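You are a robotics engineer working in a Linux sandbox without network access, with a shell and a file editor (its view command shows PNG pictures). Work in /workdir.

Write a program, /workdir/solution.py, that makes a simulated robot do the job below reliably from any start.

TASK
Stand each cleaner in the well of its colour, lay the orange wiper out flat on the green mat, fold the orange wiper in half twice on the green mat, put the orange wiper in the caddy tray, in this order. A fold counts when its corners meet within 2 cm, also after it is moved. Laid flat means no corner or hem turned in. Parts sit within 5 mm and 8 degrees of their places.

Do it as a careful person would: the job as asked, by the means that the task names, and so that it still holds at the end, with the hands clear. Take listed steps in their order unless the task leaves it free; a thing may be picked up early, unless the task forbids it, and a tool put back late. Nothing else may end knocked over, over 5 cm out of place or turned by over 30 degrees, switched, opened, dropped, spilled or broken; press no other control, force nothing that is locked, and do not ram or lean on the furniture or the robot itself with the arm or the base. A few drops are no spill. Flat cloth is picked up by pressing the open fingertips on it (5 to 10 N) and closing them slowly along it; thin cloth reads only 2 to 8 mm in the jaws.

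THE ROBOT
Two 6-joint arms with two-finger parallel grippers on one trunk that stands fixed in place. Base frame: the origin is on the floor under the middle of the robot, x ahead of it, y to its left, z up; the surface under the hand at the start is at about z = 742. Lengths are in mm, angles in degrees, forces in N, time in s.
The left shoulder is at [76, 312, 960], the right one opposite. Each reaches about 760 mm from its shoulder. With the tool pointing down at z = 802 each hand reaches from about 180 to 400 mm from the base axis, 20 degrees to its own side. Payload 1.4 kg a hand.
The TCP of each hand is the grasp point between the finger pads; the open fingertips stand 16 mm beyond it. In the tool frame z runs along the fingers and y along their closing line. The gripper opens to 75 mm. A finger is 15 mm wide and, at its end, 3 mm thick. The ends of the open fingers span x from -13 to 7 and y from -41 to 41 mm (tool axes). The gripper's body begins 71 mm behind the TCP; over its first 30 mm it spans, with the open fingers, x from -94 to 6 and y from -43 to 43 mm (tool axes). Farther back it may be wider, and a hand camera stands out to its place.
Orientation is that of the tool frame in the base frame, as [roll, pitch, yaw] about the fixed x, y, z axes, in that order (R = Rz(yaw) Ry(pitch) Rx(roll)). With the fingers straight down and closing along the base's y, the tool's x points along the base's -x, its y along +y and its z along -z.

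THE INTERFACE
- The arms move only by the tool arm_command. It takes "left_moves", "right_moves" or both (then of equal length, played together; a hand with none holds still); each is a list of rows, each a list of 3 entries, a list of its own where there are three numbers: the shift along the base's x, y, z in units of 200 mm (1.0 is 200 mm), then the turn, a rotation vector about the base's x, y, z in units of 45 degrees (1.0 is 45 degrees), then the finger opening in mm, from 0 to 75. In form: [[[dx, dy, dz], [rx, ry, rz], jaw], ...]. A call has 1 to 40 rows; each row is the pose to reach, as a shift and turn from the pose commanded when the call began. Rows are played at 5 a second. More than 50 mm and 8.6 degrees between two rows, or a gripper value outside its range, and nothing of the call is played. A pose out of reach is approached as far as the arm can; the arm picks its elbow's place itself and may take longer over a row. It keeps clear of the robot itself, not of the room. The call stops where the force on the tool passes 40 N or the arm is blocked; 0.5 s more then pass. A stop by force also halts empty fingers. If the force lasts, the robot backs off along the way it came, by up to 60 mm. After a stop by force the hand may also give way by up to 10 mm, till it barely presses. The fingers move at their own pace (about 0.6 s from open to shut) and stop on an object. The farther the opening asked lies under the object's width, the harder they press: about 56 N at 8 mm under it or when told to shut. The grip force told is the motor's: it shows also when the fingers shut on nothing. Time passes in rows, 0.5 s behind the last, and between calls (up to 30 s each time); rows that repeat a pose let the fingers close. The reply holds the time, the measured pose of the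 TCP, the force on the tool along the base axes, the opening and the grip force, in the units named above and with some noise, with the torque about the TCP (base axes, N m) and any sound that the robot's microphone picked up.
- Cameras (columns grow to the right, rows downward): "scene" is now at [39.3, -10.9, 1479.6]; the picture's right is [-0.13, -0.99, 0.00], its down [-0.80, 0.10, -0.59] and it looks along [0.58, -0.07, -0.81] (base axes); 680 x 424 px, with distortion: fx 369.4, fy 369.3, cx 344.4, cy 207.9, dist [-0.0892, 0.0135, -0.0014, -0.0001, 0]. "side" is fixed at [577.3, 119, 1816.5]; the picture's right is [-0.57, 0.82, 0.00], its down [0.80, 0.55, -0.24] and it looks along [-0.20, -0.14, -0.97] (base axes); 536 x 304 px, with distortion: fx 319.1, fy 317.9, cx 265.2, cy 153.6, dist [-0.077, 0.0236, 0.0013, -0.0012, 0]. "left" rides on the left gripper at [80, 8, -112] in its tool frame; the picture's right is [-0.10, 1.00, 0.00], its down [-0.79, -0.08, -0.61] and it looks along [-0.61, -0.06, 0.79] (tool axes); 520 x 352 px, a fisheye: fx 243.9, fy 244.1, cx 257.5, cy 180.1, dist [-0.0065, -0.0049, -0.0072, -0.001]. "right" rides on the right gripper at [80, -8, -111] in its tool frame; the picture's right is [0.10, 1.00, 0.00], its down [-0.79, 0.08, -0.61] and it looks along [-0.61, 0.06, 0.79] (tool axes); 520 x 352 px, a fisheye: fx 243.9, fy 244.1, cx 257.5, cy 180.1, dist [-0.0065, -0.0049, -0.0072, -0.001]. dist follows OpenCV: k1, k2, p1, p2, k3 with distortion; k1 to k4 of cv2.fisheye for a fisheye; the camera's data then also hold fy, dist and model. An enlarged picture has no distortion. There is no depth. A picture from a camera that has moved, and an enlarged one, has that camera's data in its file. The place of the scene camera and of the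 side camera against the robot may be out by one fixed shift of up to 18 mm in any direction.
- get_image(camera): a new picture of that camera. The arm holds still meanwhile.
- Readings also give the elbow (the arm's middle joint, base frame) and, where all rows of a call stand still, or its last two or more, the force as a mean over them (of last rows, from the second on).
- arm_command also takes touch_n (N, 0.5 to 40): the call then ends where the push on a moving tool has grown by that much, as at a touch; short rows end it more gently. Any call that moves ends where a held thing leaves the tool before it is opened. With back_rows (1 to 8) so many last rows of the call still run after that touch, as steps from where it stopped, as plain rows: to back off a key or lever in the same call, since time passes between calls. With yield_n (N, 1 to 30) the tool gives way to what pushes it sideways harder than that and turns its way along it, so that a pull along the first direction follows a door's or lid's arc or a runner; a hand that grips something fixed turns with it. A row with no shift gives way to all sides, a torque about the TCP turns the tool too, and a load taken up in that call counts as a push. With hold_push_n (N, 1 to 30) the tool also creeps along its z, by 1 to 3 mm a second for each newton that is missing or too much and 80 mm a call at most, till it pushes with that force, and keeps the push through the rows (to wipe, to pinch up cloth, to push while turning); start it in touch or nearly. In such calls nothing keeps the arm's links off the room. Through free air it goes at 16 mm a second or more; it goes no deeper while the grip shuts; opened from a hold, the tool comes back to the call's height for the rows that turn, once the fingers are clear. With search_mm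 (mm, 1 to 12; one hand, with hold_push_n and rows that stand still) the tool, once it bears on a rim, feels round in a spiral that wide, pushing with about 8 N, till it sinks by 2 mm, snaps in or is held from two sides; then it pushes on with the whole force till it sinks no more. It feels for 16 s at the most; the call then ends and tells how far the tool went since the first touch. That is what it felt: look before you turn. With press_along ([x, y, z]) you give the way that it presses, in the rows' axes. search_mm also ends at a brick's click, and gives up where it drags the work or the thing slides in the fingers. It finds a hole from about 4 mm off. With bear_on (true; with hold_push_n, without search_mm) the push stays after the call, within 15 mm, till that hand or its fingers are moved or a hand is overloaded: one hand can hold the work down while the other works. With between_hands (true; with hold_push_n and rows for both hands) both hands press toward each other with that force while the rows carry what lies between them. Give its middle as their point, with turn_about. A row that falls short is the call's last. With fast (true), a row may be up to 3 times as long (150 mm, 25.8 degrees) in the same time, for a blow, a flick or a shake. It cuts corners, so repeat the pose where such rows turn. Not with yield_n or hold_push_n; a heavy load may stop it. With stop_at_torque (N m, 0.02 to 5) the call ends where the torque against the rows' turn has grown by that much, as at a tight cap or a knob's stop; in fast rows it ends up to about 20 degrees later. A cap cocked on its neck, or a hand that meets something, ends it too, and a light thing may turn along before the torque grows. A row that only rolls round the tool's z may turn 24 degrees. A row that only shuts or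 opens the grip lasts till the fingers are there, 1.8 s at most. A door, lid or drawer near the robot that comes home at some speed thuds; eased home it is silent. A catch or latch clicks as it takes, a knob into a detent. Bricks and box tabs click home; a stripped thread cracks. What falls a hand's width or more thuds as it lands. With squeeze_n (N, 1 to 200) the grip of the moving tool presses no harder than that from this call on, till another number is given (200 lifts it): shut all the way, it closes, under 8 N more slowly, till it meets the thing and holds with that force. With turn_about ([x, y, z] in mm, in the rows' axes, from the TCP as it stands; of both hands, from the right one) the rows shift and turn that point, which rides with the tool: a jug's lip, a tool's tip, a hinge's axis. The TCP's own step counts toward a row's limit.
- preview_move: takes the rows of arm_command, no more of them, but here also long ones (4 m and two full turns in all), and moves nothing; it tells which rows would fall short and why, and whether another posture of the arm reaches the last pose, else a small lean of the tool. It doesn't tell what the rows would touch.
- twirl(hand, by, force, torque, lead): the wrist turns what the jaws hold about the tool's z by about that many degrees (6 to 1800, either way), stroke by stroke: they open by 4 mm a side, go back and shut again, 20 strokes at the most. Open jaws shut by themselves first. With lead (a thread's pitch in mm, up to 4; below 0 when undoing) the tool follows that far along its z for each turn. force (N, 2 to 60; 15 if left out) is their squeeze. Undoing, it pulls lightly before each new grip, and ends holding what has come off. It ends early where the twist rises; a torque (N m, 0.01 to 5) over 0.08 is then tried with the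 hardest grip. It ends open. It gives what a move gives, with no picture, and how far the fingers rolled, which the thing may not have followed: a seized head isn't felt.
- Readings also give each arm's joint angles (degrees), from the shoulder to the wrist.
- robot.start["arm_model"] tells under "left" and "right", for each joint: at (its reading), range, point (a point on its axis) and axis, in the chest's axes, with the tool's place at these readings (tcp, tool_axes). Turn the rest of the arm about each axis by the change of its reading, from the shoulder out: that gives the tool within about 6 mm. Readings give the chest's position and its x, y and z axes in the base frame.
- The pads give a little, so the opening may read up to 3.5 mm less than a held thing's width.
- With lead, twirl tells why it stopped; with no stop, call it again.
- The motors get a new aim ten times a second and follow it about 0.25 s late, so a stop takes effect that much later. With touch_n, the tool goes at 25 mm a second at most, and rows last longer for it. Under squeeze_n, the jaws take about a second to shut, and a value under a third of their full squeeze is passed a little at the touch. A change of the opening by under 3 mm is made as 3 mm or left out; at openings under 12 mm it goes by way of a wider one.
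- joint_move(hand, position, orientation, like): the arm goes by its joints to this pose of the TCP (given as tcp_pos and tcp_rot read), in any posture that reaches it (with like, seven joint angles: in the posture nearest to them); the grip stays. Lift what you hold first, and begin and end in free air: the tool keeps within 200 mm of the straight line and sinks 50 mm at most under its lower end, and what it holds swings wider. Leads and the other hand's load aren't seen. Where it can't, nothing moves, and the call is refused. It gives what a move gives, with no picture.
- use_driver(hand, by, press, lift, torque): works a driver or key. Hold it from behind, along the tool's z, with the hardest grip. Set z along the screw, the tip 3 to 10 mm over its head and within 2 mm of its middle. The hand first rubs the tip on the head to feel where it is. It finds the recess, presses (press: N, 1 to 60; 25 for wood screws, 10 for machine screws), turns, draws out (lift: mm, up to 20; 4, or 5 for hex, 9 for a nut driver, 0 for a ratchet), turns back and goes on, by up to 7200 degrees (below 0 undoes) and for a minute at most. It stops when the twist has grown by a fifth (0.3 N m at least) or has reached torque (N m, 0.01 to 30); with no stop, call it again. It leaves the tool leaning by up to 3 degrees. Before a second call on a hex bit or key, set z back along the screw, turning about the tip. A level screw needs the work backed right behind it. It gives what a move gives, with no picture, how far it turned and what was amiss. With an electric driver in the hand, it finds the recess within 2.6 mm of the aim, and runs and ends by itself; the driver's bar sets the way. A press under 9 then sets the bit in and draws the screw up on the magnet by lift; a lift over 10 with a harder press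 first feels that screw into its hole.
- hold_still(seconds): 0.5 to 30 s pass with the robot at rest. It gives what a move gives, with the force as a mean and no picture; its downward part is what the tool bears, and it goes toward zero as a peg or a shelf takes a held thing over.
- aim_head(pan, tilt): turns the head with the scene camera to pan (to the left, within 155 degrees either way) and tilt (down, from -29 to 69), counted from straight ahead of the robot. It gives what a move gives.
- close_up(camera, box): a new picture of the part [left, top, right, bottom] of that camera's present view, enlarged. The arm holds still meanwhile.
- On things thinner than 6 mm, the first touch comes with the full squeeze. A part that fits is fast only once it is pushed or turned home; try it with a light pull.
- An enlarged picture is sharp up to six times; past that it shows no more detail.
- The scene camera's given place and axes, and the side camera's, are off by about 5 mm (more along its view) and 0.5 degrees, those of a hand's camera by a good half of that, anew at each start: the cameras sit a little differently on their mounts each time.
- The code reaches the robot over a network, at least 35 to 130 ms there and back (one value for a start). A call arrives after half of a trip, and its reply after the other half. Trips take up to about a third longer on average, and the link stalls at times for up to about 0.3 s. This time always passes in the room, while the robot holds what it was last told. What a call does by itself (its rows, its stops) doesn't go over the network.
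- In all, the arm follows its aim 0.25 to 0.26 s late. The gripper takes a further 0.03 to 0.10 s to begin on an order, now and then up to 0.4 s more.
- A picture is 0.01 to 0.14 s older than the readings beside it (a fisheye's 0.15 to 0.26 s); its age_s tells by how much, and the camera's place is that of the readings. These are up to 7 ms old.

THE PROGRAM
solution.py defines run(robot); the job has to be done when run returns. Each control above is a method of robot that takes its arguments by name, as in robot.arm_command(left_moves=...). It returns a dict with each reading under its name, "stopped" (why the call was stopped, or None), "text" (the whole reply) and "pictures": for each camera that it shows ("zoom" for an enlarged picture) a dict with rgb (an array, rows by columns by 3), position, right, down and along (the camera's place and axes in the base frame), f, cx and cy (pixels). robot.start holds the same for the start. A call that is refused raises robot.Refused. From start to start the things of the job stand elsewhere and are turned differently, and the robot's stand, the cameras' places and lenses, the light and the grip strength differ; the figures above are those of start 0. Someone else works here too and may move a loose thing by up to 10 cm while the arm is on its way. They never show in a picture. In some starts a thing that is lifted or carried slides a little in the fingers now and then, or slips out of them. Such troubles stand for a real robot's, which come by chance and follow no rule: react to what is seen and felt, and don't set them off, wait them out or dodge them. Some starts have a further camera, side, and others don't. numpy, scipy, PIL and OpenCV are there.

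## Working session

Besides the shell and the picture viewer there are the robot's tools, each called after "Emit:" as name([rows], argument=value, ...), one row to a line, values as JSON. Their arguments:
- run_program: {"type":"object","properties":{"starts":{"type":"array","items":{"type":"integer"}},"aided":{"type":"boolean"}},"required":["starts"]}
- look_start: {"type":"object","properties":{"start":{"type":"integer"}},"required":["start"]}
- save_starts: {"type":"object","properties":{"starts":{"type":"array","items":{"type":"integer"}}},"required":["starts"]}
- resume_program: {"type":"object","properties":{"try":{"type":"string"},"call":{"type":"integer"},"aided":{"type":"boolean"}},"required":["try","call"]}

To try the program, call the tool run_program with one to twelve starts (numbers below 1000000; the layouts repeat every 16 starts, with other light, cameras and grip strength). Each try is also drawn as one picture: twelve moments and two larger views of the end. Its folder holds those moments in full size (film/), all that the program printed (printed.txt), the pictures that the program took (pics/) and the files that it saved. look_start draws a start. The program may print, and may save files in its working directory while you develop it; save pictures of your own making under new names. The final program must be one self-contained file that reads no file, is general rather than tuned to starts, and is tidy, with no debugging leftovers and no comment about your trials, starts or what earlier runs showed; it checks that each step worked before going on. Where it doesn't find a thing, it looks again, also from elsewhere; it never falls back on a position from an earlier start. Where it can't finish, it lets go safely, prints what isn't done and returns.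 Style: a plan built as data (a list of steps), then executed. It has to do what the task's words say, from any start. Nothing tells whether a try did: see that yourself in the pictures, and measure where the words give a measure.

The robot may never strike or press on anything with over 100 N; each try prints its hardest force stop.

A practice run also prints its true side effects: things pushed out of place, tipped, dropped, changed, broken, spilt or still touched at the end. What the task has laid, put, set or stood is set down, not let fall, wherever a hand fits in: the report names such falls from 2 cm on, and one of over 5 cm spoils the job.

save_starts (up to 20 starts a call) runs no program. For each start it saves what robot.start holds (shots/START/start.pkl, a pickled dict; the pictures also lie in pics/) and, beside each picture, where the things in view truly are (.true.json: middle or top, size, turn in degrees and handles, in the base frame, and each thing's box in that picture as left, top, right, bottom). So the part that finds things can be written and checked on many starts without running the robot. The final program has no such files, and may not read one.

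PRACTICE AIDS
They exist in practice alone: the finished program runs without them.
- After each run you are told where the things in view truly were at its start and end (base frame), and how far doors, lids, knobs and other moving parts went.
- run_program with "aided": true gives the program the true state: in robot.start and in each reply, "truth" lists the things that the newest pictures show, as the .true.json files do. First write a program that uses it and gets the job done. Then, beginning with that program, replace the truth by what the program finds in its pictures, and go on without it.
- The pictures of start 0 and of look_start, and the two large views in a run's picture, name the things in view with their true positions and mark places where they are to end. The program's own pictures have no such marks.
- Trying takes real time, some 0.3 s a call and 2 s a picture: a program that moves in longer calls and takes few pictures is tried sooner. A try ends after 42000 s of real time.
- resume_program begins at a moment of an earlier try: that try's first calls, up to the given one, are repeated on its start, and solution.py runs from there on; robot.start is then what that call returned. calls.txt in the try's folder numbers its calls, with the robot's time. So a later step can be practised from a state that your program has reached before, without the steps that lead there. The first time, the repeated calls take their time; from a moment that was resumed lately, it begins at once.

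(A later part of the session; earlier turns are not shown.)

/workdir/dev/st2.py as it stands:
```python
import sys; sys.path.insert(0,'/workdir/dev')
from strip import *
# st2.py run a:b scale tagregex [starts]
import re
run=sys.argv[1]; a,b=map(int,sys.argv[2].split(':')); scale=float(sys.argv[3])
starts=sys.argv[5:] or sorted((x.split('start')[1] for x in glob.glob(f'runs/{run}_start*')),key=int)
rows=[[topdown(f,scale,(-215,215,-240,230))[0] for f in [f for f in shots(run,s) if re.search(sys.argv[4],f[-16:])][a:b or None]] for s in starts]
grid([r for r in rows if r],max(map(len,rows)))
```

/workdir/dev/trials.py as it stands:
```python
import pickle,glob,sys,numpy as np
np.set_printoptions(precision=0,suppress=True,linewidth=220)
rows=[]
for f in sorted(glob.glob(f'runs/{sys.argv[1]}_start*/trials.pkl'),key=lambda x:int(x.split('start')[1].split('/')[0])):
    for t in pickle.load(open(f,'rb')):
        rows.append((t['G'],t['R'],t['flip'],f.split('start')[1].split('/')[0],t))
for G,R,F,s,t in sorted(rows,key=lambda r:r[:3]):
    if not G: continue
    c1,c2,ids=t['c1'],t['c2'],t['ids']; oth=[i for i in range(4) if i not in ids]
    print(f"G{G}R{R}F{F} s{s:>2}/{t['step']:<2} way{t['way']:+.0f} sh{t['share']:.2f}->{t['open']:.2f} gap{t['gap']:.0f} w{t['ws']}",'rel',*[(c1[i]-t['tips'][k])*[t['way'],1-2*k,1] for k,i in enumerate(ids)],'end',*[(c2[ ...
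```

View /workdir/v/m.png

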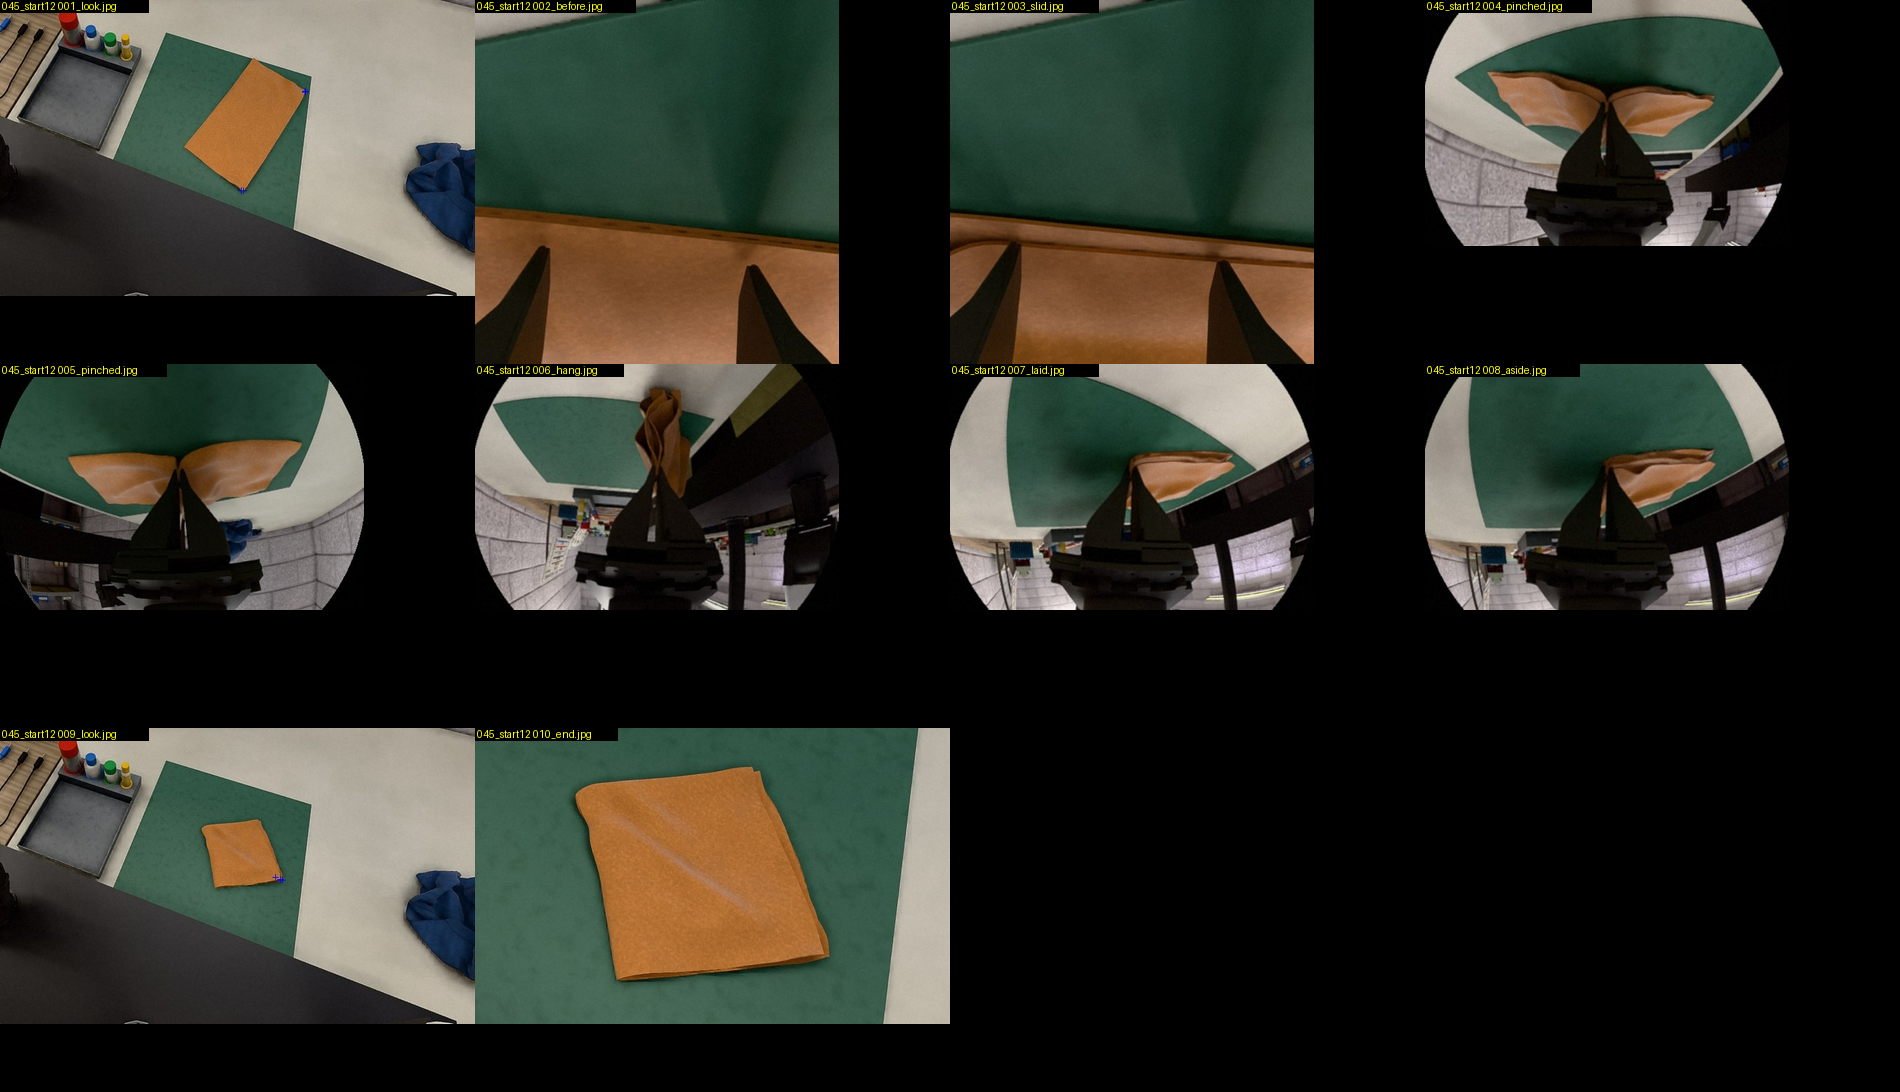

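```bash
cd /workdir && cat dev/expG.py | cut -c1-240; python dev/trials.py 013 | head -50
```

```text
def P3(bench, x, y, z): return at_height(bench.on_mat(x, y), MAT_Z + z)
def TC(bench): return np.array(TRUTH('orange wiper')['own_corners']) - vec(TRUTH('green mat')['top'])

def drag(w, shape):
    rig, bench = w.rig, w.bench; X = 365 - bench.mat[0]; b = shape.points; c = shape.middle
    free = np.min([length(b - p) for p in w.last_held], axis=0) if w.last_held else length(b - c) - .5 * np.maximum(b[:, 0] - c[0], 0)
    k = np.argmax(free + .3 * np.clip(shape.bend, 0, 90) - 2 * np.maximum(215 - b[:, 0], 0))
    st = w.stances({'right': Hold(b[k] + shape.inward(k) * 20, heading(shape.inward(k)), 60)})
    if not st: raise Trouble('no stance')
    MARK([b[k]]); left = c[1] < bench.mat[1] - 110
    if w.pinch(st):
        path = [(-320, 420), (-210, 370), (160, 40), (172, 18)] if left else [(170, 410), (60, 360), (-305, 40), (-320, 18)]
        w.carry({'right': [at_height(rig.tip('right'), 950), P3(bench, X, *path[0])]})
        w.carry({'right': [P3(bench, X, *p) for p in path[1:]]})
    w.let_go(['right'])

def corner_hold(shape, k, other, G):
    c, u, v = shape.vertex(k)
    if abs(v @ unit(other - c)) > abs(u @ unit(other - c)): u, v = v, u
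    d = unit(u + v)
    return {0: Hold(c + 14 * d, heading(d), 30, 56, 0), 1: Hold(c + 22 * d, heading(d) + 90, 12, 46, 0), 2: Hold(c + 34 * u + 8 * v, heading(u), 12, 50, 1),
            3: Hold(c + 11 * u + 24 * v, heading(v), 12, 46, 1), 4: Hold(c + 30 * d, heading(d), 12, 46, 1)}[G]

def pairs(w, shape, G):
    found = []
    for k, flaw in shape.corners():
        free = min([280] + [length(shape[k] - p) for p in w.last_held])
        for way in (1, -1):
            end, worth = shape.straight_from(k, way)
            free2 = min([280] + [length(shape[end] - p) for p in w.last_held]); skew = abs(wrap(heading(shape[end] - shape[k]) - 90, 180))
            found.append((0.3 * worth + 0.2 * free + 0.12 * free2 - flaw - 0.15 * skew, k, end, flaw, worth, free))
    for score, k, end, flaw, worth, free in sorted(found, reverse=True):
        if score < 60: break
        along = unit(shape[end] - shape[k]); holds = []
        for j, o in ((k, end), (end, k)):
            if shape.bend[j] > 45: holds.append(corner_hold(shape, j, shape[o], G))
            else: holds.append(Hold(shape[j] + 8 * shape.inward(j) - (25 if shape.bend[j] < -10 else 0) * along, heading(along) + 90, 45))
        if length(holds[0].spot - holds[1].spot) < 95: continue
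        holds.sort(key=lambda h: -h.spot[1])
        for order in (holds, holds[::-1]):
            line = heading(order[0].spot - order[1].spot)
            st = abs(wrap(line - 90)) < 85 and w.stances(dict(zip(HANDS, order)))
            if st:
                LOG('PAIR score', score, 'flaw', flaw, 'worth', worth, 'free', free, 'len', length(shape[end] - shape[k]), 'bend', shape.bend[k], shape.bend[end], 'line', line)
                MARK([h.spot for h in holds]); return st

def lay(w, st, G, R, flip, watch):
    rig, bench = w.rig, w.bench; X = lambda x: x - bench.mat[0]; c0 = TC(bench)
    ids = [np.argmin(length(c0[:, :2] + bench.mat - (tip_of(st[h].pose) + st[h].shift)[:2])) for h in HANDS]
    body = np.sign(c0[:, 0].mean() + bench.mat[0] - np.mean([st[h].pose.pos[0] for h in HANDS]))
    held = w.pinch(st)
    if len(held) < 2:
        LOG('MISS', held); rig.move({h: shifted(rig.pose(h), -12 * UP) for h in HANDS}); w.let_go(HANDS); w.last_held = []; return
    def both(lst, az=None, step=36):
        w.carry({h: [P3(bench, x, y + SIDE[h] * gap / 2, z) for x, y, gap, z in lst] for h in HANDS}, az, step)
    gap = length(rig.tip('left') - rig.tip('right')); turned = wrap(90 - heading(rig.tip('left') - rig.tip('right')))
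    now = {h: heading(-leftward(rig.pose(h).rot[:2, 1])) + turned for h in HANDS}
    way = -1 if G == 0 else (body if flip else -body)
    az = {'left': -85, 'right': 85 if now['right'] > -10 else -85}
    if G in (1, 2): az = {h: np.clip(now[h], -100, 70) for h in HANDS} if G == 2 or not flip else {h: -now[h] if abs(now[h]) < 60 else now[h] for h in HANDS}
    w.carry({h: [at_height(rig.tip(h), MAT_Z + 120)] for h in HANDS})
    top = np.hypot(285, max(265 - gap, 0)) + 20
    both([(X(430), max(125 - gap / 2, 0), gap - 8, top)], az)
    gap = w.stretch() - 3; y = max(125 - gap / 2, 0); depth = np.hypot(280, max(265 - gap, 0)); ws = [rig.width(h) for h in HANDS]
    start = min(215, X(600)) if way < 0 else max(-200, X(215)); end = 140 if way > 0 else -140 if gap > 220 else max(-140, X(262))
    both([(start, y, gap, depth + 10)], step=25); rig.wait(.8); SHOT(rig.look('scene'), 'hang'); LOG('hang', rig.tip('left') - vec(bench.mat, 742), TC(bench).round().tolist())
    h = {1: 24, 2: 12, 3: 12}[R]
    path = [(start + 55 * way, y, gap, depth - 15), (end - 35 * way, y, gap, h + 16), (end, y, gap, h)]
    if watch:
        for p in [path[0]] + list(np.linspace(path[0], path[1], 6)[1:]) + [path[2]]:
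            both([p], step=24); SHOT(rig.look('right'), 'watch'); LOG('watch', rig.tip('left') - vec(bench.mat, 742), TC(bench).round().tolist())
    else: both(path, step=26)
    c1 = TC(bench); tips = [rig.tip(h) - vec(bench.mat, 742) for h in HANDS]
    if R == 2 and G:
        rig.stand(dict.fromkeys(HANDS, vec([0] * 7, np.linspace(0, 50, 8), 50)), hold_push_n=4, press_along=[0, 0, -1])
        rig.move({h: shifted(rig.pose(h), 30 * UP) for h in HANDS}, step=15); w.let_go(HANDS, 50)
    elif R == 3 and G:
        rig.try_move({h: shifted(rig.pose(h), vec(way * 18, SIDE[h] * 20, 0)) for h in HANDS}, step=8, jaws=dict.fromkeys(HANDS, 16)); w.let_go(HANDS, 16)
    else: w.let_go(HANDS, 45)
    return dict(ids=ids, way=way, gap=gap, ws=ws, tips=tips, c1=c1, c0=c0)

def run2(robot):
    rig, bench, w = setup(robot); rng = np.random.default_rng(START + 50); last = None; trials = []; watched = False
    for step in range(16):
        shape = w.outline(f's{step}' + (f' G{last["G"]}R{last["R"]}F{last["flip"]}' if last and last['G'] else ''))
        if last: last.update(c2=TC(bench), open=TRUTH('orange wiper')['lies_open'], step=step); trials.append(last); KEEP('trials', trials); last = None
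        if rig.state['t'] > 370: break
        G = rng.choice([1, 2, 3, 3, 4, 4]) if shape.share > .66 else 0; R = rng.choice([1, 2, 3]) if G else 1; flip = rng.choice([0, 1])
        try:
            st = step and pairs(w, shape, G)
            if st:
                watch = G and not watched and START % 3 == 0; watched = watched or watch
                last = lay(w, st, G, R, flip, watch)
                if last: last.update(G=G, R=R, flip=flip, share=shape.share)
            else: drag(w, shape)
        except Trouble as e:
            LOG('TROUBLE', e); HAND('left'); HAND('right')
            held = w.holding()
            if held: rig.try_move({h: bench.aloft(h, at_height(rig.tip(h), 790), rig.pose(h).rot) for h in held})
            w.let_go(HANDS); w.last_held = []
G1R1F1 s 6/10 way+1 sh0.94->0.74 gap234 w[2.2, 2.2] rel [ 3. 11. -9.] [-13. -13.   8.] end [5. 4. 3.] [-23.  -5.  15.] far [172.   2.] [192.  15.]
G1R1F1 s 9/11 way-1 sh0.87->0.81 gap234 w[1.9, 1.9] rel [-13.  15. -19.] [ 4. 17. -4.] end [-10.  20.   3.] [-12.  12.  15.] far [186.   1.] [242.   1.]
G1R1F1 s14/5  way+1 sh0.97->0.26 gap222 w[2.6, 0.0] rel [-6. -0. -6.] [-185. -214.  -14.] end [31. -1.  1.] [-185. -216.   11.] far [203.   1.] [157.   2.]
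G1R2F0 s 1/9  way-1 sh0.79->0.78 gap235 w[1.8, 2.5] rel [20.  4.  4.] [15. 23. 10.] end [26. 11. 11.] [15. 27. 10.] far [239.   7.] [232.   2.]
G1R2F0 s 6/5  way+1 sh0.83->0.89 gap239 w[1.9, 2.2] rel [ 3. 20. 12.] [17. 11. 10.] end [15. 23.  9.] [23. 12.  1.] far [258.  14.] [203.   2.]
G1R2F0 s 7/9  way+1 sh0.87->0.84 gap252 w[1.9, 2.7] rel [ 5. 18. -9.] [-14.  -6.  -2.] end [-9. 22.  1.] [-18.   0.   6.] far [245.  14.] [242.   1.]
G1R2F1 s 3/7  way+1 sh0.86->0.66 gap224 w[2.3, 1.5] rel [-35.  -1.  12.] [-0.  6.  7.] end [-40.   6.  14.] [-12.   5.  21.] far [166.  26.] [207.   3.]
G1R3F0 s 5/10 way+1 sh0.87->0.90 gap238 w[5.0, 2.2] rel [-3.  0. 10.] [ 5. 15. -1.] end [19. -3. 16.] [19. 10.  2.] far [248.   9.] [253.   1.]
G2R1F1 s 5/5  way-1 sh0.91->0.81 gap234 w[6.5, 2.5] rel [13. -4. -0.] [-10.   1.  -2.] end [-4. -0. 22.] [-4. 25. 13.] far [212.  13.] [205.  24.]
G2R2F0 s 5/6  way+1 sh0.79->0.93 gap227 w[2.2, 1.4] rel [3. 1. 2.] [-27. -15.  -5.] end [5. 9. 1.] [-20.  -4.  25.] far [272.   1.] [289.   1.]
G2R2F0 s 8/4  way+1 sh0.98->0.87 gap241 w[2.3, 1.9] rel [13. -2. -2.] [ 4.  0. 15.] end [15.  0.  1.] [ 8.  9. 24.] far [234.   1.] [245.  15.]
G2R2F1 s 0/7  way-1 sh0.98->0.88 gap273 w[1.4, 1.8] rel [-7. -2.  6.] [-9. -0.  8.] end [-3. -5. 19.] [-11.   4.   7.] far [241.   2.] [216.   9.]
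G2R2F1 s 6/6  way+1 sh0.88->0.66 gap214 w[2.2, 1.9] rel [-7. 43. -9.] [-4. -1. 16.] end [-19.  43.   3.] [-11.   9.  17.] far [210.   1.] [138.  13.]
G2R3F1 s 0/10 way+1 sh0.79->0.72 gap260 w[2.2, 2.5] rel [18.  7. 24.] [24. -8. 16.] end [31. 22.  4.] [32. -1. 22.] far [215.   1.] [143.   1.]
G2R3F1 s 1/6  way-1 sh0.91->0.83 gap249 w[8.5, 1.8] rel [-3.  3. 15.] [-12.   3.  -3.] end [ 4. 23. 34.] [ -9. -11.   3.] far [223.   1.] [229.   7.]
G2R3F1 s 8/10 way+1 sh0.88->0.70 gap242 w[1.9, 2.3] rel [ 0. -2.  8.] [-9.  1. -5.] end [ 7. 19.  4.] [-2. 20.  4.] far [170.   9.] [166.   6.]
G2R3F1 s11/9  way+1 sh0.97->0.75 gap228 w[1.9, 2.2] rel [-9. 23. 12.] [-7.  1. -5.] end [14. 16. 12.] [ 1. 21.  2.] far [249.   7.] [163.  13.]
G3R1F0 s 1/5  way+1 sh0.86->0.93 gap271 w[1.1, 2.0] rel [ 2. -3.  6.] [-0.  8.  6.] end [16. 10. 12.] [12.  5.  8.] far [235.  12.] [254.   1.]
G3R1F0 s14/4  way+1 sh0.85->0.99 gap285 w[1.6, 1.3] rel [-5. 10.  6.] [-2.  4. -5.] end [15.  5.  4.] [11.  4.  3.] far [281.   1.] [267.  21.]
G3R1F1 s 2/8  way+1 sh0.97->0.98 gap283 w[1.7, 1.7] rel [  4. -14.  18.] [-6. -6.  0.] end [ 37. -13.   1.] [40.  5.  7.] far [243.   7.] [236.   8.]
G3R1F1 s 4/8  way-1 sh0.87->0.35 gap265 w[1.5, 0.0] rel [-0. 13.  5.] [-236. -340.   -0.] end [ 7. 10. 15.] [-235. -340.   23.] far [184.   2.] [249.   1.]
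G3R1F1 s 6/3  way-1 sh0.83->0.98 gap260 w[1.9, 1.6] rel [ 4. 14. -2.] [ 1. 18. -4.] end [26. 13. 13.] [15. 17. 12.] far [282.   1.] [250.  11.]
G3R1F1 s 8/7  way-1 sh0.84->1.00 gap245 w[1.5, 2.3] rel [ -6. -13.  11.] [ 6.  7. -3.] end [24. 37.  4.] [30. 11. 14.] far [258.  10.] [265.   1.]
G3R2F0 s 7/6  way-1 sh0.95->0.91 gap275 w[1.9, 3.2] rel [-0.  0. -7.] [-19.   6.   4.] end [4. 4. 1.] [-5.  4.  1.] far [254.  12.] [237.   1.]
G3R2F0 s11/11 way-1 sh0.89->0.97 gap252 w[1.6, 2.2] rel [0. 3. 1.] [ 1. 18.  4.] end [10.  3.  1.] [14. 18.  7.] far [275.   5.] [276.  16.]
G3R3F1 s 6/8  way-1 sh0.86->0.89 gap267 w[1.6, 1.9] rel [ -5. -14.   4.] [ 1. 18. -8.] end [ 13. -14.  14.] [ 3. 18. 14.] far [253.  10.] [257.   1.]
G3R3F1 s 7/4  way-1 sh0.96->0.99 gap273 w[1.6, 2.2] rel [1. 5. 6.] [-19.  13.  -8.] end [15.  6.  1.] [-2. 13. 15.] far [282.   8.] [284.   1.]
G3R3F1 s 8/3  way-1 sh0.73->0.99 gap265 w[1.9, 2.7] rel [ 3.  8. -1.] [ 6.  7. -4.] end [14. 17.  1.] [21.  6. 16.] far [256.   7.] [278.   1.]
G3R3F1 s 8/5  way+1 sh0.85->0.91 gap269 w[2.7, 1.5] rel [-2.  0. -4.] [-7.  8. 11.] end [12. 10. 11.] [13. 10.  1.] far [277.   1.] [234.  17.]
G3R3F1 s14/9  way-1 sh0.91->0.97 gap270 w[1.6, 1.8] rel [ 2.  1. -3.] [ 4. -0. 16.] end [15.  5.  2.] [27. 10.  1.] far [277.   1.] [260.   4.]
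G4R1F0 s 1/7  way+1 sh0.82->0.97 gap239 w[2.3, 1.8] rel [-3. 17. 12.] [3. 4. 3.] end [26. 24.  7.] [ 8. 18.  8.] far [252.   6.] [270.  24.]
G4R1F0 s 2/7  way+1 sh0.88->0.98 gap214 w[1.5, 1.9] rel [ 7. 43.  9.] [-2.  6.  4.] end [14. 50.  5.] [ 8. 11.  2.] far [250.  16.] [273.   1.]
G4R1F0 s 6/9  way+1 sh0.88->0.96 gap267 w[2.2, 2.9] rel [-4.  3. 16.] [-0. -7. -2.] end [24.  6. 17.] [23. -3.  1.] far [244.  17.] [246.   1.]
G4R1F1 s 3/5  way-1 sh0.90->0.74 gap253 w[2.1, 2.3] rel [ 3. 21.  1.] [-3. -4.  5.] end [-11.  26.   1.] [-33.  -7.  10.] far [158.  13.] [253.   3.]
G4R1F1 s 3/8  way+1 sh0.67->0.78 gap238 w[2.7, 1.9] rel [-19.  -1.  31.] [ -4. -12.   8.] end [-1. -4. 27.] [-13.   9.  23.] far [186.   1.] [197.   1.]
G4R1F1 s 4/7  way-1 sh0.82->0.88 gap244 w[2.7, 2.3] rel [ 5. 17. 19.] [-1.  2. -7.] end [21. 15. 46.] [-6.  4. 18.] far [256.   4.] [234.   1.]
G4R1F1 s 5/8  way+1 sh0.93->0.72 gap227 w[2.2, 1.8] rel [-3.  9. -3.] [ 0. -1. -3.] end [-12.  16.  10.] [-14.  15.  12.] far [178.   7.] [241.   1.]
G4R2F0 s 0/5  way+1 sh0.79->0.95 gap273 w[1.4, 1.8] rel [-4.  1.  4.] [ 16. -17.   7.] end [ 5.  3. 14.] [31. -8. 14.] far [271.  10.] [244.  11.]
G4R2F0 s 2/9  way-1 sh0.97->0.89 gap229 w[1.7, 2.5] rel [2. 4. 2.] [-1.  8.  9.] end [30. 11. 15.] [-15.  20.  10.] far [232.   5.] [246.   6.]
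G4R2F0 s 3/6  way+1 sh0.72->0.88 gap234 w[2.1, 1.9] rel [-20.  12.  13.] [ 1. -1. 12.] end [ 3. 23. 13.] [16. 16.  3.] far [220.  13.] [246.   9.]
G4R2F0 s 7/5  way+1 sh0.97->0.95 gap255 w[2.2, 2.2] rel [ 5. -9.  7.] [-5. -1.  1.] end [21.  5. 14.] [5. 3. 1.] far [254.  13.] [270.   1.]
G4R2F1 s 1/8  way+1 sh0.97->0.80 gap239 w[1.8, 1.8] rel [ 1. 21. 12.] [ -8. -10.  20.] end [-11.  30.  28.] [-23. -21.  12.] far [195.   1.] [213.   5.]
G4R2F1 s 6/4  way-1 sh0.96->0.85 gap253 w[2.2, 1.9] rel [-3.  2. 18.] [-0. -8. -4.] end [ 0.  8. 26.] [-9.  9. 20.] far [257.   3.] [236.   1.]
G4R2F1 s 8/11 way+1 sh0.70->0.76 gap250 w[1.5, 1.5] rel [-1. -5.  9.] [-5.  2.  3.] end [14. -5.  5.] [-2. 18.  5.] far [186.   1.] [251.   1.]
G4R2F1 s11/4  way-1 sh0.89->0.97 gap240 w[2.4, 1.9] rel [-1.  1. 12.] [-4. -3.  7.] end [19. 17.  8.] [25. 18. 10.] far [247.   1.] [264.   1.]
G4R2F1 s11/10 way+1 sh0.76->0.90 gap267 w[1.1, 1.6] rel [ 1. -9. 13.] [ 0. -3. 13.] end [ 21. -18.  15.] [17.  9. 13.] far [249.   1.] [255.   4.]
G4R3F0 s 0/6  way-1 sh0.94->0.99 gap229 w[1.8, 1.8] rel [ -4. -12.  11.] [ 2. 14. -2.] end [17. 36.  6.] [ 6. 18.  1.] far [265.  15.] [277.  11.]
G4R3F0 s 7/8  way-1 sh0.91->0.88 gap232 w[2.4, 1.9] rel [-4. -2. -5.] [-17.  -0.   5.] end [ 9. 41.  1.] [13.  9.  9.] far [242.   7.] [223.   1.]
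G4R3F0 s11/5  way+1 sh0.96->0.95 gap251 w[1.9, 1.9] rel [ 1. -3.  5.] [ 1. -0. -3.] end [24. 12.  1.] [19. 12.  1.] far [257.   8.] [250.   1.]
G4R3F0 s11/8  way+1 sh0.96->0.98 gap256 w[1.9, 2.2] rel [-0. -3.  5.] [ 1. -0. -5.] end [19. 11.  1.] [22. 11.  1.] far [252.  11.] [268.   1.]
```

```bash
cd /workdir && cat dev/curl.py; python dev/curl.py 042 | cut -c1-150
```

```text
import sys; sys.path.insert(0,'/workdir/dev')
from strip import *
run=sys.argv[1]
for s in sys.argv[2:] or sorted((x.split('start')[1] for x in glob.glob(f'runs/{run}_start*')),key=int):
    last=None; held=''
    for f in shots(run,s):
        d=pickle.load(open(f,'rb')); e=d['extra']
        if 'border' not in e: continue
        t=d['truth']['orange wiper']; C=np.array(t['own_corners'])+vec(e['mat']-d['truth']['green mat']['top'][:2],0); tag=f.split('_')[-1][:-4]
        if tag!='look' and (t['lies_open']>=.93 or tag in('half',)):
            sh=Outline(e['border']); q=sh.quad(72 if tag=='half' else 0); out=[]
            for i,c in enumerate(C):
                k=np.argmin(length(q-c[:2])); a,b=unit(q[k^1]-q[k]),unit(q[3-k]-q[k]); out.append(f"{i}{'NR FR FL NL'.split()[k]} {(c[:2]-q[k])@a:3.0f},{(c[:2]-q[k])@b:3.0f} z{c[2]-743:2.0f}")
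            print(s.rjust(2),held.ljust(16)[-16:],tag[:4].ljust(4),int(t['lies_open']*100),' | '.join(out)); held=''
        if 'spots' in e: held+=''.join(str(np.argmin(length(C[:,:2]-p))) if length(C[:,:2]-p).min()<45 else '-' for p in e['spots'])+' '
 0  30 30 -1 32 32  lay  99 0FL  10,  0 z14 | 1FR   6, 13 z 8 | 2NR   3,  1 z 1 | 3NL  -6, 10 z 3
 0                  half 51 0NL   3,  0 z 3 | 1NR  15, 18 z 8 | 2NR   6,  6 z11 | 3NL   8,  9 z 8
 2 03 -3 23 23      lay  94 0FR   4,  3 z 0 | 1FL   5,  2 z 0 | 2NL  24,  6 z26 | 3NR   6, 17 z18
 2  -3 0- 03 -2 12  lay  94 0FL   2, -3 z 4 | 1NL  13, 20 z 5 | 2NR   6, -4 z 0 | 3FR   6,  8 z16
 3 02 02 12 03 03   lay  98 0NL   2, -3 z18 | 1FL  13, 14 z21 | 2FR   3,  2 z 0 | 3NR   4, 11 z11
 3 12               lay  97 0FL  -2, -1 z 0 | 1NL  -1,  6 z 0 | 2NR  -4, -3 z10 | 3FR   2,  5 z 0
 3                  half 49 0NL   1,  5 z 2 | 1NL   2,  3 z 4 | 2NR   2,  5 z11 | 3NR  22,  4 z11
 3 -3 01 01 32      lay  96 0FL   5,  4 z 7 | 1FR  18,  8 z19 | 2NR  -1, -3 z 3 | 3NL  10,  8 z 9
 3 01               trou 95 0FL   6,  5 z16 | 1FR  18,  5 z14 | 2NR  -2,  0 z 3 | 3NL  11,  8 z 9
 3 01               lay  98 0NL  -0,  3 z 0 | 1NR  11,  3 z 0 | 2FR   1,  2 z 6 | 3FL   2,  4 z 0
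 3                  half 52 0NL   6, 13 z 0 | 1NR  17, -1 z 8 | 2NR   3,  1 z 0 | 3NL  41,  8 z 8
 5 02 01            lay  98 0NL  15,  8 z16 | 1NR  -0,  4 z 0 | 2FR   0,  6 z 0 | 3FL   7, -3 z 2
 5 32               trou 99 0NL  14, 11 z17 | 1NR   0,  4 z 0 | 2FR   3,  4 z 7 | 3FL  -2, -1 z 1
 5                  half 51 0NL  13,  5 z18 | 1NR   4,  6 z 2 | 2NR   6, -0 z 1 | 3NL   4,  3 z 0
 5 -1 -- 0- 01      lay  97 0NL   9, -1 z18 | 1NR  13, 18 z10 | 2FR   1, -1 z 0 | 3FL  11,  2 z14
 5 32               lay  100 0FL   1, -2 z 0 | 1FR   6, 13 z 7 | 2NR   0,  4 z 6 | 3NL  -2,  3 z 0
 5                  half 51 0NL   3, -1 z 7 | 1NR  20, 21 z 4 | 2NR   5, 10 z18 | 3NL   2,  4 z 7
 6  23 -3 10 23 23  lay  96 0FR   3,  4 z 0 | 1FL  15,  1 z 0 | 2NL -15,  1 z 6 | 3NR   7,  3 z16
 6 10               trou 93 0FR  -2,  5 z 0 | 1FL   1,  2 z 6 | 2NL -14,  3 z 7 | 3NR   7,  5 z16
 6 10 23 23 10 10   lay  98 0NR   5,  4 z14 | 1NL   4,  2 z 7 | 2FL   1, -2 z 2 | 3FR  -1,  2 z 0
 6                  half 49 0NR  14,  5 z12 | 1NL   8,  0 z 8 | 2NL   1,  3 z 2 | 3NR  53,  0 z 8
 8  23 23 10 10 23  lay  97 0FR  -3,  1 z 5 | 1FL   8, 12 z 0 | 2NL   1,  2 z12 | 3NR   7, 13 z18
 8 10               lay  98 0NR  -8,  5 z17 | 1NL  12, 11 z10 | 2FL  -0, -1 z 1 | 3FR   1,  7 z 0
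 8                  half 51 0NR  13,  9 z22 | 1NL  15, 12 z14 | 2NL   5,  0 z 4 | 3NR  11, 12 z15
 9 0- 03 12 12      lay  96 0FL   5,  5 z 0 | 1NL   4, -1 z10 | 2NR   0, -0 z 6 | 3FR  12, 22 z 0
 9 03               lay  98 0NL  10,  2 z14 | 1FL  -0, -1 z 2 | 2FR   4, -3 z 0 | 3NR   8,  6 z19
 9                  half 51 0NL  15, 12 z14 | 1NL  38,  1 z 5 | 2NR   7, 14 z 5 | 3NR  13, 10 z19
 9  23 -1 01 32 01  lay  96 0NL -11,  3 z 7 | 1NR -15, 11 z 1 | 2FR   0,  1 z 5 | 3FL  -1,  3 z 0
10 10 23 23         lay  95 0FR   2,  2 z 0 | 1FL   7,  3 z11 | 2NL  -8, -2 z 6 | 3NR  11, 16 z10
10 10               lay  98 0NR  -2, -4 z11 | 1NL   1,  1 z 2 | 2FL   0,  3 z 0 | 3FR   7,  5 z 0
10                  half 52 0NR   3, 11 z 6 | 1NL   2,  1 z 7 | 2NL   2, 13 z 3 | 3NR  48,  8 z12
10 20 -3 -3 10      lay  95 0NR   2,  8 z15 | 1NL  15, 22 z19 | 2FL   1,  2 z-2 | 3FR  -1,  9 z 0
10 23               lay  99 0FR   3,  1 z 0 | 1FL  10, 17 z 0 | 2NL   0, -4 z12 | 3NR   3,  9 z11
10 10               trou 94 0FR   7,-10 z 0 | 1FL   8, 13 z 0 | 2NL   2, -3 z 7 | 3NR   5,  5 z12
10 10               lay  97 0NR   2,  3 z 9 | 1NL   9, 15 z12 | 2FL  -2, -1 z 0 | 3FR   4,  4 z 0
10                  half 52 0NR  17, -0 z15 | 1NL  18, 23 z14 | 2NL   5,  0 z 5 | 3NR  19, 21 z 7
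11  3- 01 32 01 32  lay  97 0FL  -1, -1 z 4 | 1FR   7,  2 z 0 | 2NR  -2,  4 z 2 | 3NL  16,  9 z23
11 01               trou 96 0FL  -3, -2 z 3 | 1FR  -3,  4 z 0 | 2NR  -1,  4 z 2 | 3NL  18, 11 z22
11 01               lay  98 0NL   2,  3 z 0 | 1NR   3,  2 z13 | 2FR  -1,  2 z-1 | 3FL  12,  3 z 0
11                  half 51 0NL   7, -4 z25 | 1NR  14, 16 z15 | 2NR  27,  4 z 0 | 3NL  18, 13 z21
12 0- 01 32         trou 93 0NL   6, 12 z16 | 1NR   2,  9 z 0 | 2FR   5, -5 z 7 | 3FL   1,  4 z11
12 32               lay  93 0FL  -1,  5 z 0 | 1FR   9, 13 z20 | 2NR -13, -4 z 6 | 3NL -14, 11 z 0
12 01               lay  99 0NL   2, -3 z 6 | 1NR  -3,  2 z 0 | 2FR  -1, -2 z 2 | 3FL  -0,  5 z 8
12                  half 51 0NL   6, -2 z 8 | 1NR   4,  5 z 2 | 2NR   3,  0 z 0 | 3NL   2,  4 z 0
12 31 -- 31         lay  96 0FL   0,  5 z 0 | 1FR   2,  2 z 8 | 2NR   7,  5 z13 | 3NL  -2,  4 z 0
12 01               lay  99 0NL  -1, -1 z10 | 1NR  -4,  3 z 0 | 2FR   2,  2 z 0 | 3FL   2,  3 z 9
12                  half 51 0NL   9,  3 z17 | 1NR  -1,  5 z 4 | 2NR   4,  2 z 3 | 3NL   3,  1 z 0
14 0- 01            lay  97 0NL   8,  7 z24 | 1NR  10, 15 z10 | 2FR   3, -0 z 0 | 3FL   3,  1 z 1
14 32               trou 95 0NL   5,  8 z21 | 1NR  11, 15 z10 | 2FR  11, -0 z 4 | 3FL  12, 14 z 9
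14 32               lay  95 0FL  -0,  1 z 0 | 1FR   4,  7 z 0 | 2NR  -2,-10 z13 | 3NL  -4, 14 z 4
14                  half 52 0NL  15,  1 z 2 | 1NR  49, 13 z 6 | 2NR  -0,  1 z11 | 3NL   5, 10 z 6
14 -2 31 01         lay  98 0NL  16,  5 z18 | 1NR  18, 10 z12 | 2FR  -0,  3 z 6 | 3FL   6,  2 z 7
14 32               lay  97 0FL   4, -2 z 0 | 1FR  13, 14 z 0 | 2NR  -1,  1 z13 | 3NL  -2,  3 z 6
14                  half 50 0NL  20,  3 z 4 | 1NR  12, 12 z10 | 2NR  10,  3 z16 | 3NL   3, 11 z 7
```

```bash
cd /workdir && python dev/st2.py 042 0:10 0.40 'drag|lay|look' 0 1 2 3 5 6 && cp v/m.png v/m1.png && python dev/st2.py 042 0:10 0.40 'drag|lay' && python - <<'E'
from PIL import Image
print(Image.open('/workdir/v/m.png').size)
E
ls runs/042_start0/my | grep pkl | sed -n '1,70p' | tr '\n' ' '
```

```text
(1880, 1892)
001_survey.pkl 002_survey.pkl 003_before.pkl 004_rings.pkl 005_foot.pkl 006_foot.pkl 007_foot.pkl 008_survey.pkl 009_before.pkl 010_rings.pkl 011_foot.pkl 012_foot.pkl 013_foot.pkl 014_survey.pkl 015_before.pkl 016_rings.pkl 017_foot.pkl 018_foot.pkl 019_foot.pkl 020_foot.pkl 021_foot.pkl 022_foot.pkl 023_foot.pkl 024_survey.pkl 025_before.pkl 026_rings.pkl 027_foot.pkl 028_foot.pkl 029_foot.pkl 030_survey.pkl 031_look.pkl 032_drag.pkl 033_look.pkl 034_lay.pkl 035_look.pkl 036_lay.pkl 037_look.pkl 038_trouble.pkl 039_trouble.pkl 040_look.pkl 041_lay.pkl 042_look.pkl 043_lay.pkl 044_look.pkl 045_lay.pkl 046_look.pkl 047_trouble.pkl 048_trouble.pkl 049_look.pkl 050_trouble.pkl 051_trouble.pkl 052_look.pkl 053_drag.pkl 054_look.pkl 055_lay.pkl 056_look.pkl 057_trouble.pkl 058_trouble.pkl 059_look.pkl 060_lay.pkl 061_look.pkl 062_hang.pkl 063_laid.pkl 064_half.pkl 065_half_scene.pkl 066_half_zoom0.pkl 067_half_zoom3.pkl 068_look.pkl 069_pinched.pkl 070_arch.pkl 
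```

```bash
cd /workdir && python dev/st2.py 042 0:10 0.40 'look'
```

```text
(no output)
```

View /workdir/v/m.png

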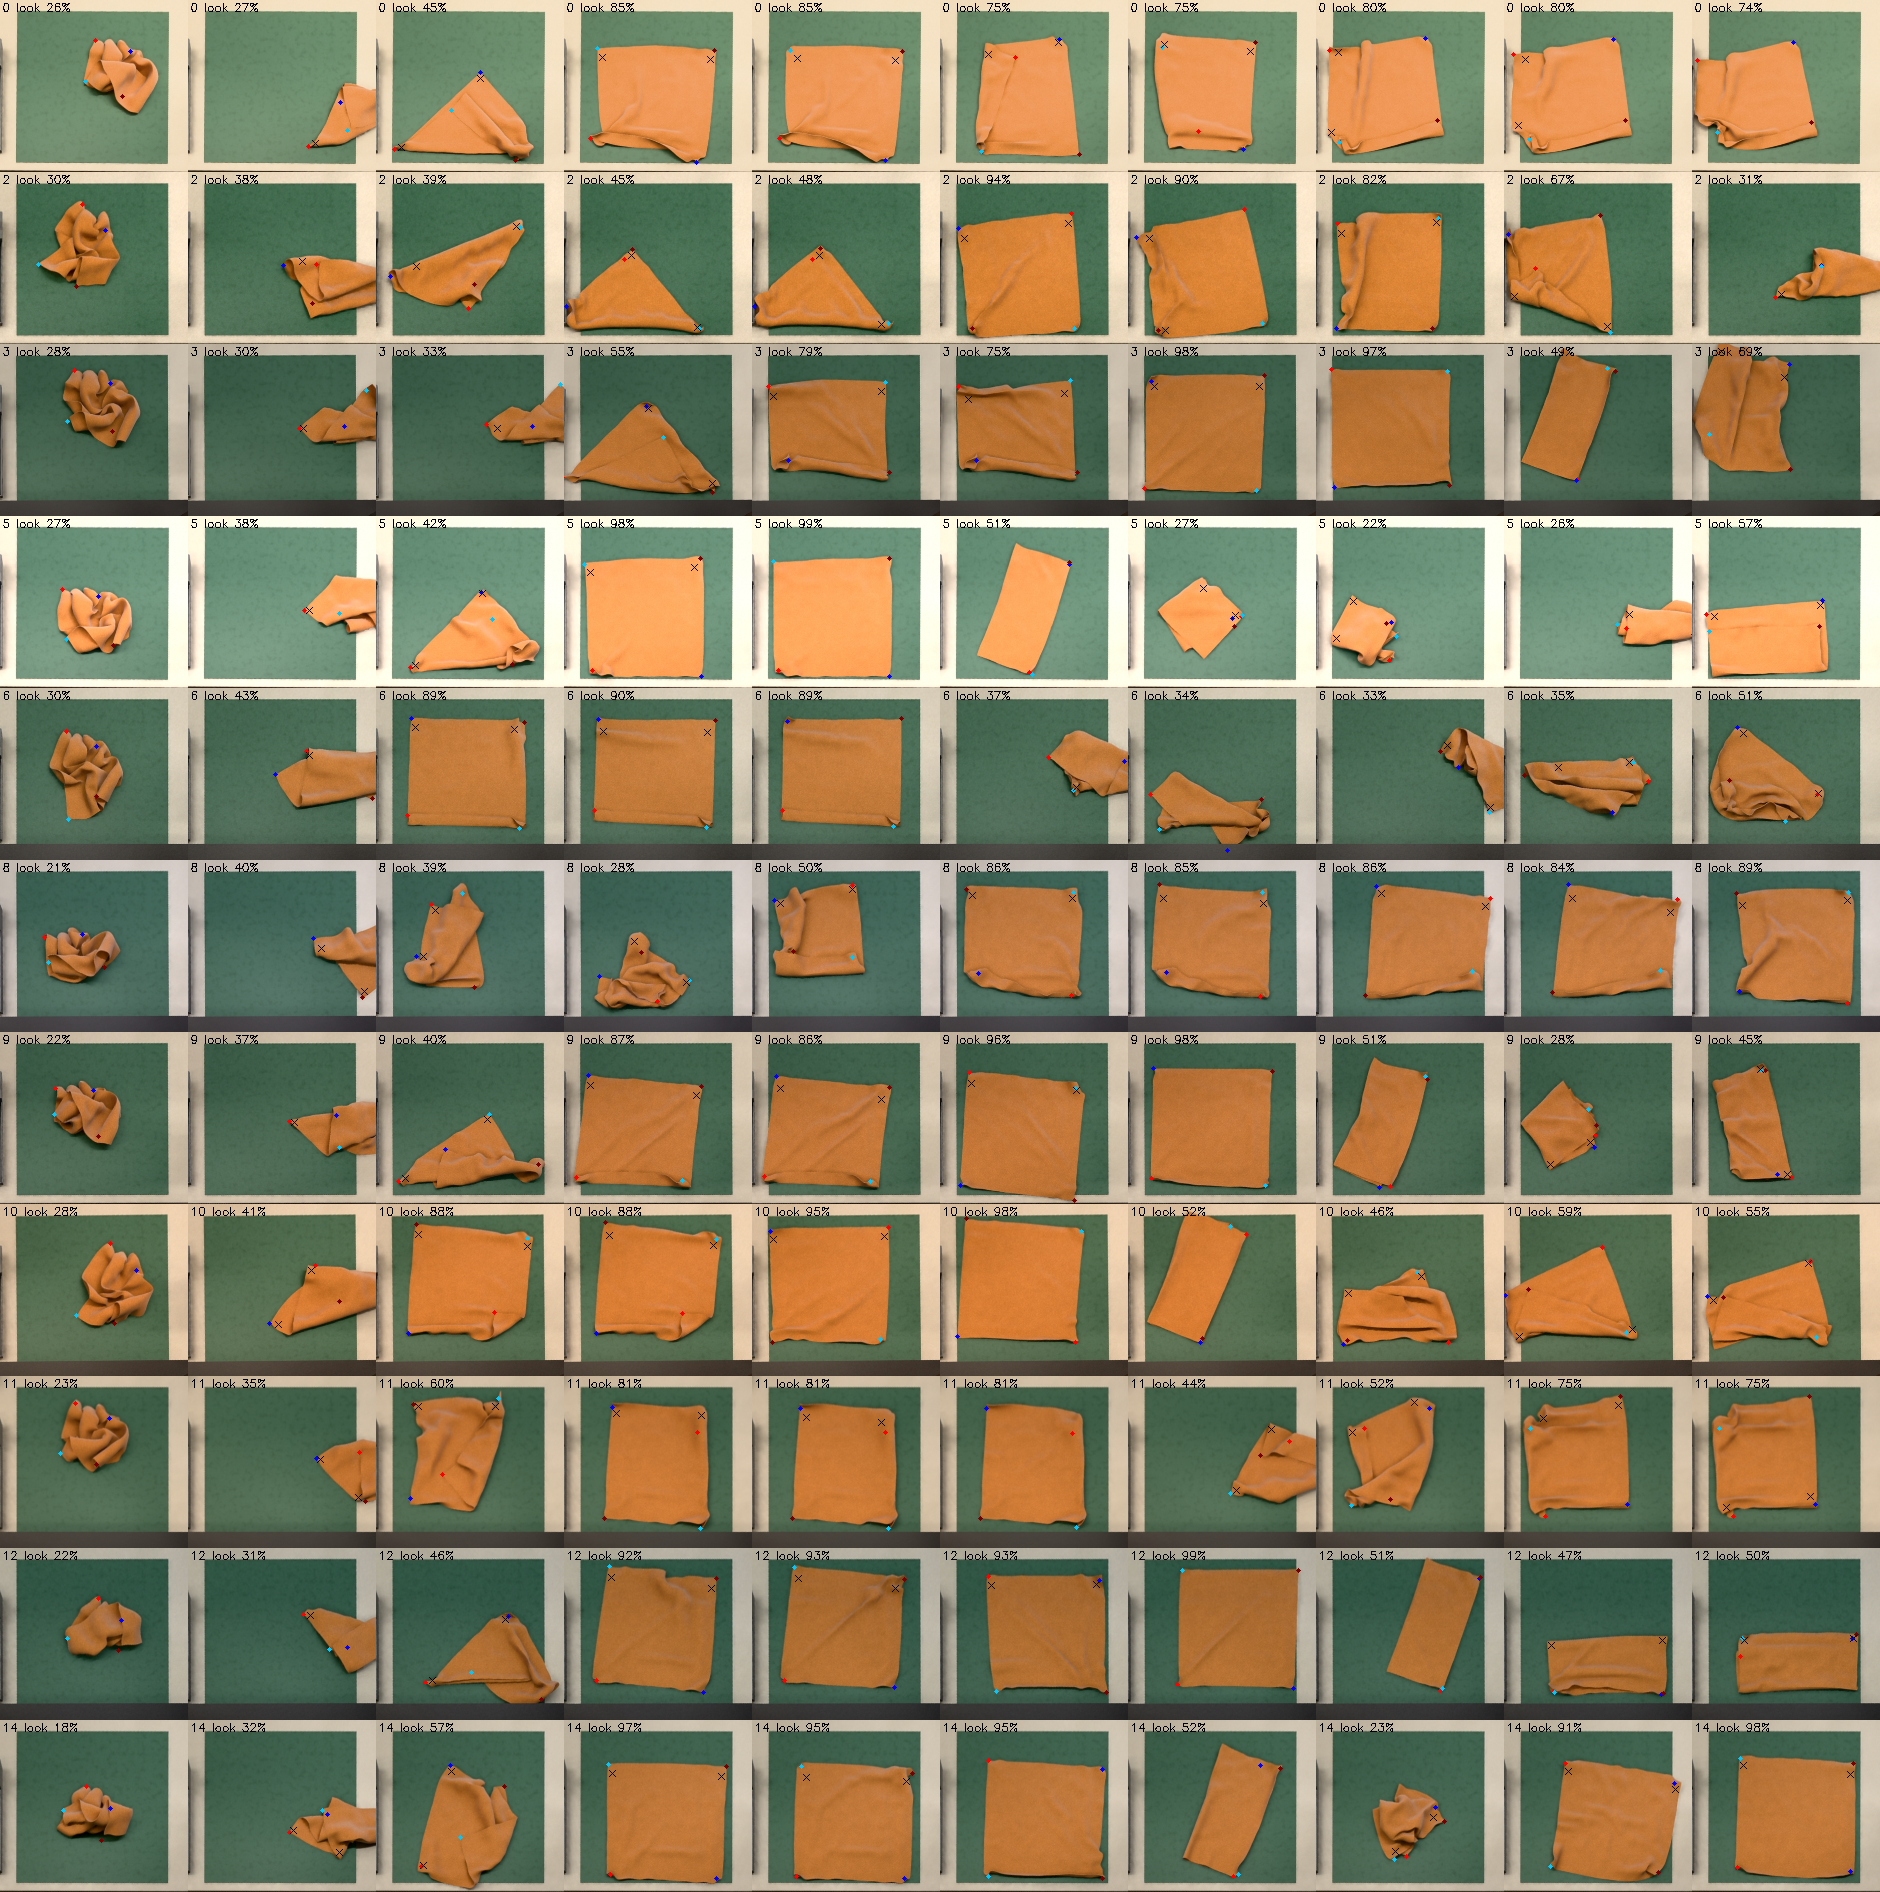

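```bash
cd /workdir && cat > dev/f1.py <<'E'
# fold 1: where the fingers landed, from the far corner, against the stagger that came out
import sys,re,glob,ast; import numpy as np
for f in sorted(glob.glob(f'runs/{sys.argv[1]}_start*/dev.log')):
    L=open(f).read().split('\n')
    for i,l in enumerate(L):
        if '== half ' not in l: continue
        j=max(k for k in range(i) if '== ' in L[k]); C=lambda l:np.array(ast.literal_eval(l[l.index('[[',3):l.index(']]')+2]),float)
        c0,c1=C(L[j]),C(l); out=[]; way=np.array([np.cos(1.257),np.sin(1.257)])
        for hand in ('left','right'):
            g=lambda tag:[x for x in L[j:i] if tag in x and hand+' tip' in x][-1]
            T=lambda x:np.array(re.search(r'tip \[([^\]]*)\]',x).group(1).split(),float)
            t,s=T(g('down')),T(g('shut')); near,far=sorted(np.argsort(np.linalg.norm(c0-t,axis=1))[:2],key=lambda k:c0[k,0]); u=c0[far,:2]-c0[near,:2]; u/=np.linalg.norm(u)
            out.append(f"{hand[0]} far {(c0[far]-t)[:2]@u:4.0f} near {(t-c0[near])[:2]@u:4.0f} drift {(s-t)[:2]@u:3.0f} z {t[2]:.0f} lean {g('down').split('lean ')[1][:4]} w {g('shut').split(' w ')[1][:3]} stag {(c1[near]-c1[far])[:2]@way:4.0f}")
        print(f.split('start')[1][:2].strip('/').rjust(2),' | '.join(out))
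E
python dev/f1.py 042
```

```text
 0 l far  134 near  150 drift  -2 z 747 lean 0.0  w 2.2 stag    5 | r far  141 near  148 drift   0 z 745 lean -0.3 w 2.2 stag   -9
10 l far  148 near  148 drift   0 z 750 lean -5.2 w 2.3 stag    0 | r far  134 near  143 drift   4 z 749 lean -0.2 w 2.1 stag  -45
10 l far  145 near  135 drift  -1 z 749 lean -0.1 w 2.1 stag   12 | r far  142 near  145 drift  -2 z 749 lean -0.2 w 2.3 stag   -4
11 l far  137 near  149 drift  -2 z 741 lean 0.1  w 2.4 stag  -12 | r far  139 near  135 drift   5 z 747 lean -0.1 w 2.4 stag  -14
12 l far  142 near  142 drift  -2 z 744 lean 0.0  w 10. stag    4 | r far  147 near  149 drift   1 z 749 lean -0.2 w 11. stag    1
12 l far  142 near  144 drift  -3 z 744 lean -0.2 w 2.5 stag    6 | r far  145 near  150 drift   2 z 749 lean 0.1  w 2.2 stag   -5
14 l far  144 near  147 drift   2 z 745 lean -0.6 w 7.8 stag  -10 | r far  131 near  141 drift   1 z 744 lean -0.2 w 2.4 stag  -49
14 l far  137 near  143 drift   2 z 745 lean -0.2 w 2.2 stag  -17 | r far  132 near  145 drift   0 z 744 lean 0.1  w 2.4 stag   -3
 3 l far  148 near  147 drift  -1 z 748 lean -0.5 w 2.1 stag    1 | r far  139 near  147 drift   6 z 747 lean -0.3 w 3.4 stag  -21
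 3 l far  143 near  148 drift   3 z 747 lean -0.5 w 2.1 stag  -36 | r far  143 near  133 drift   1 z 747 lean -0.5 w 2.1 stag   14
 5 l far  145 near  129 drift  -1 z 745 lean -0.2 w 2.2 stag    9 | r far  146 near  147 drift   3 z 747 lean -0.4 w 2.2 stag   -2
 5 l far  148 near  149 drift  -1 z 745 lean -0.2 w 2.2 stag   -2 | r far  140 near  147 drift   1 z 747 lean -0.4 w 2.2 stag  -16
 6 l far  147 near  142 drift  -1 z 744 lean -0.1 w 2.2 stag    8 | r far  140 near  136 drift   0 z 746 lean -0.2 w 2.6 stag  -39
 8 l far  149 near  134 drift   0 z 746 lean -0.3 w 2.3 stag   10 | r far  137 near  145 drift  -3 z 747 lean -0.4 w 2.3 stag    2
 9 l far  142 near  131 drift   3 z 748 lean -0.2 w 1.9 stag  -25 | r far  145 near  141 drift   2 z 748 lean 0.0  w 2.2 stag    7
```

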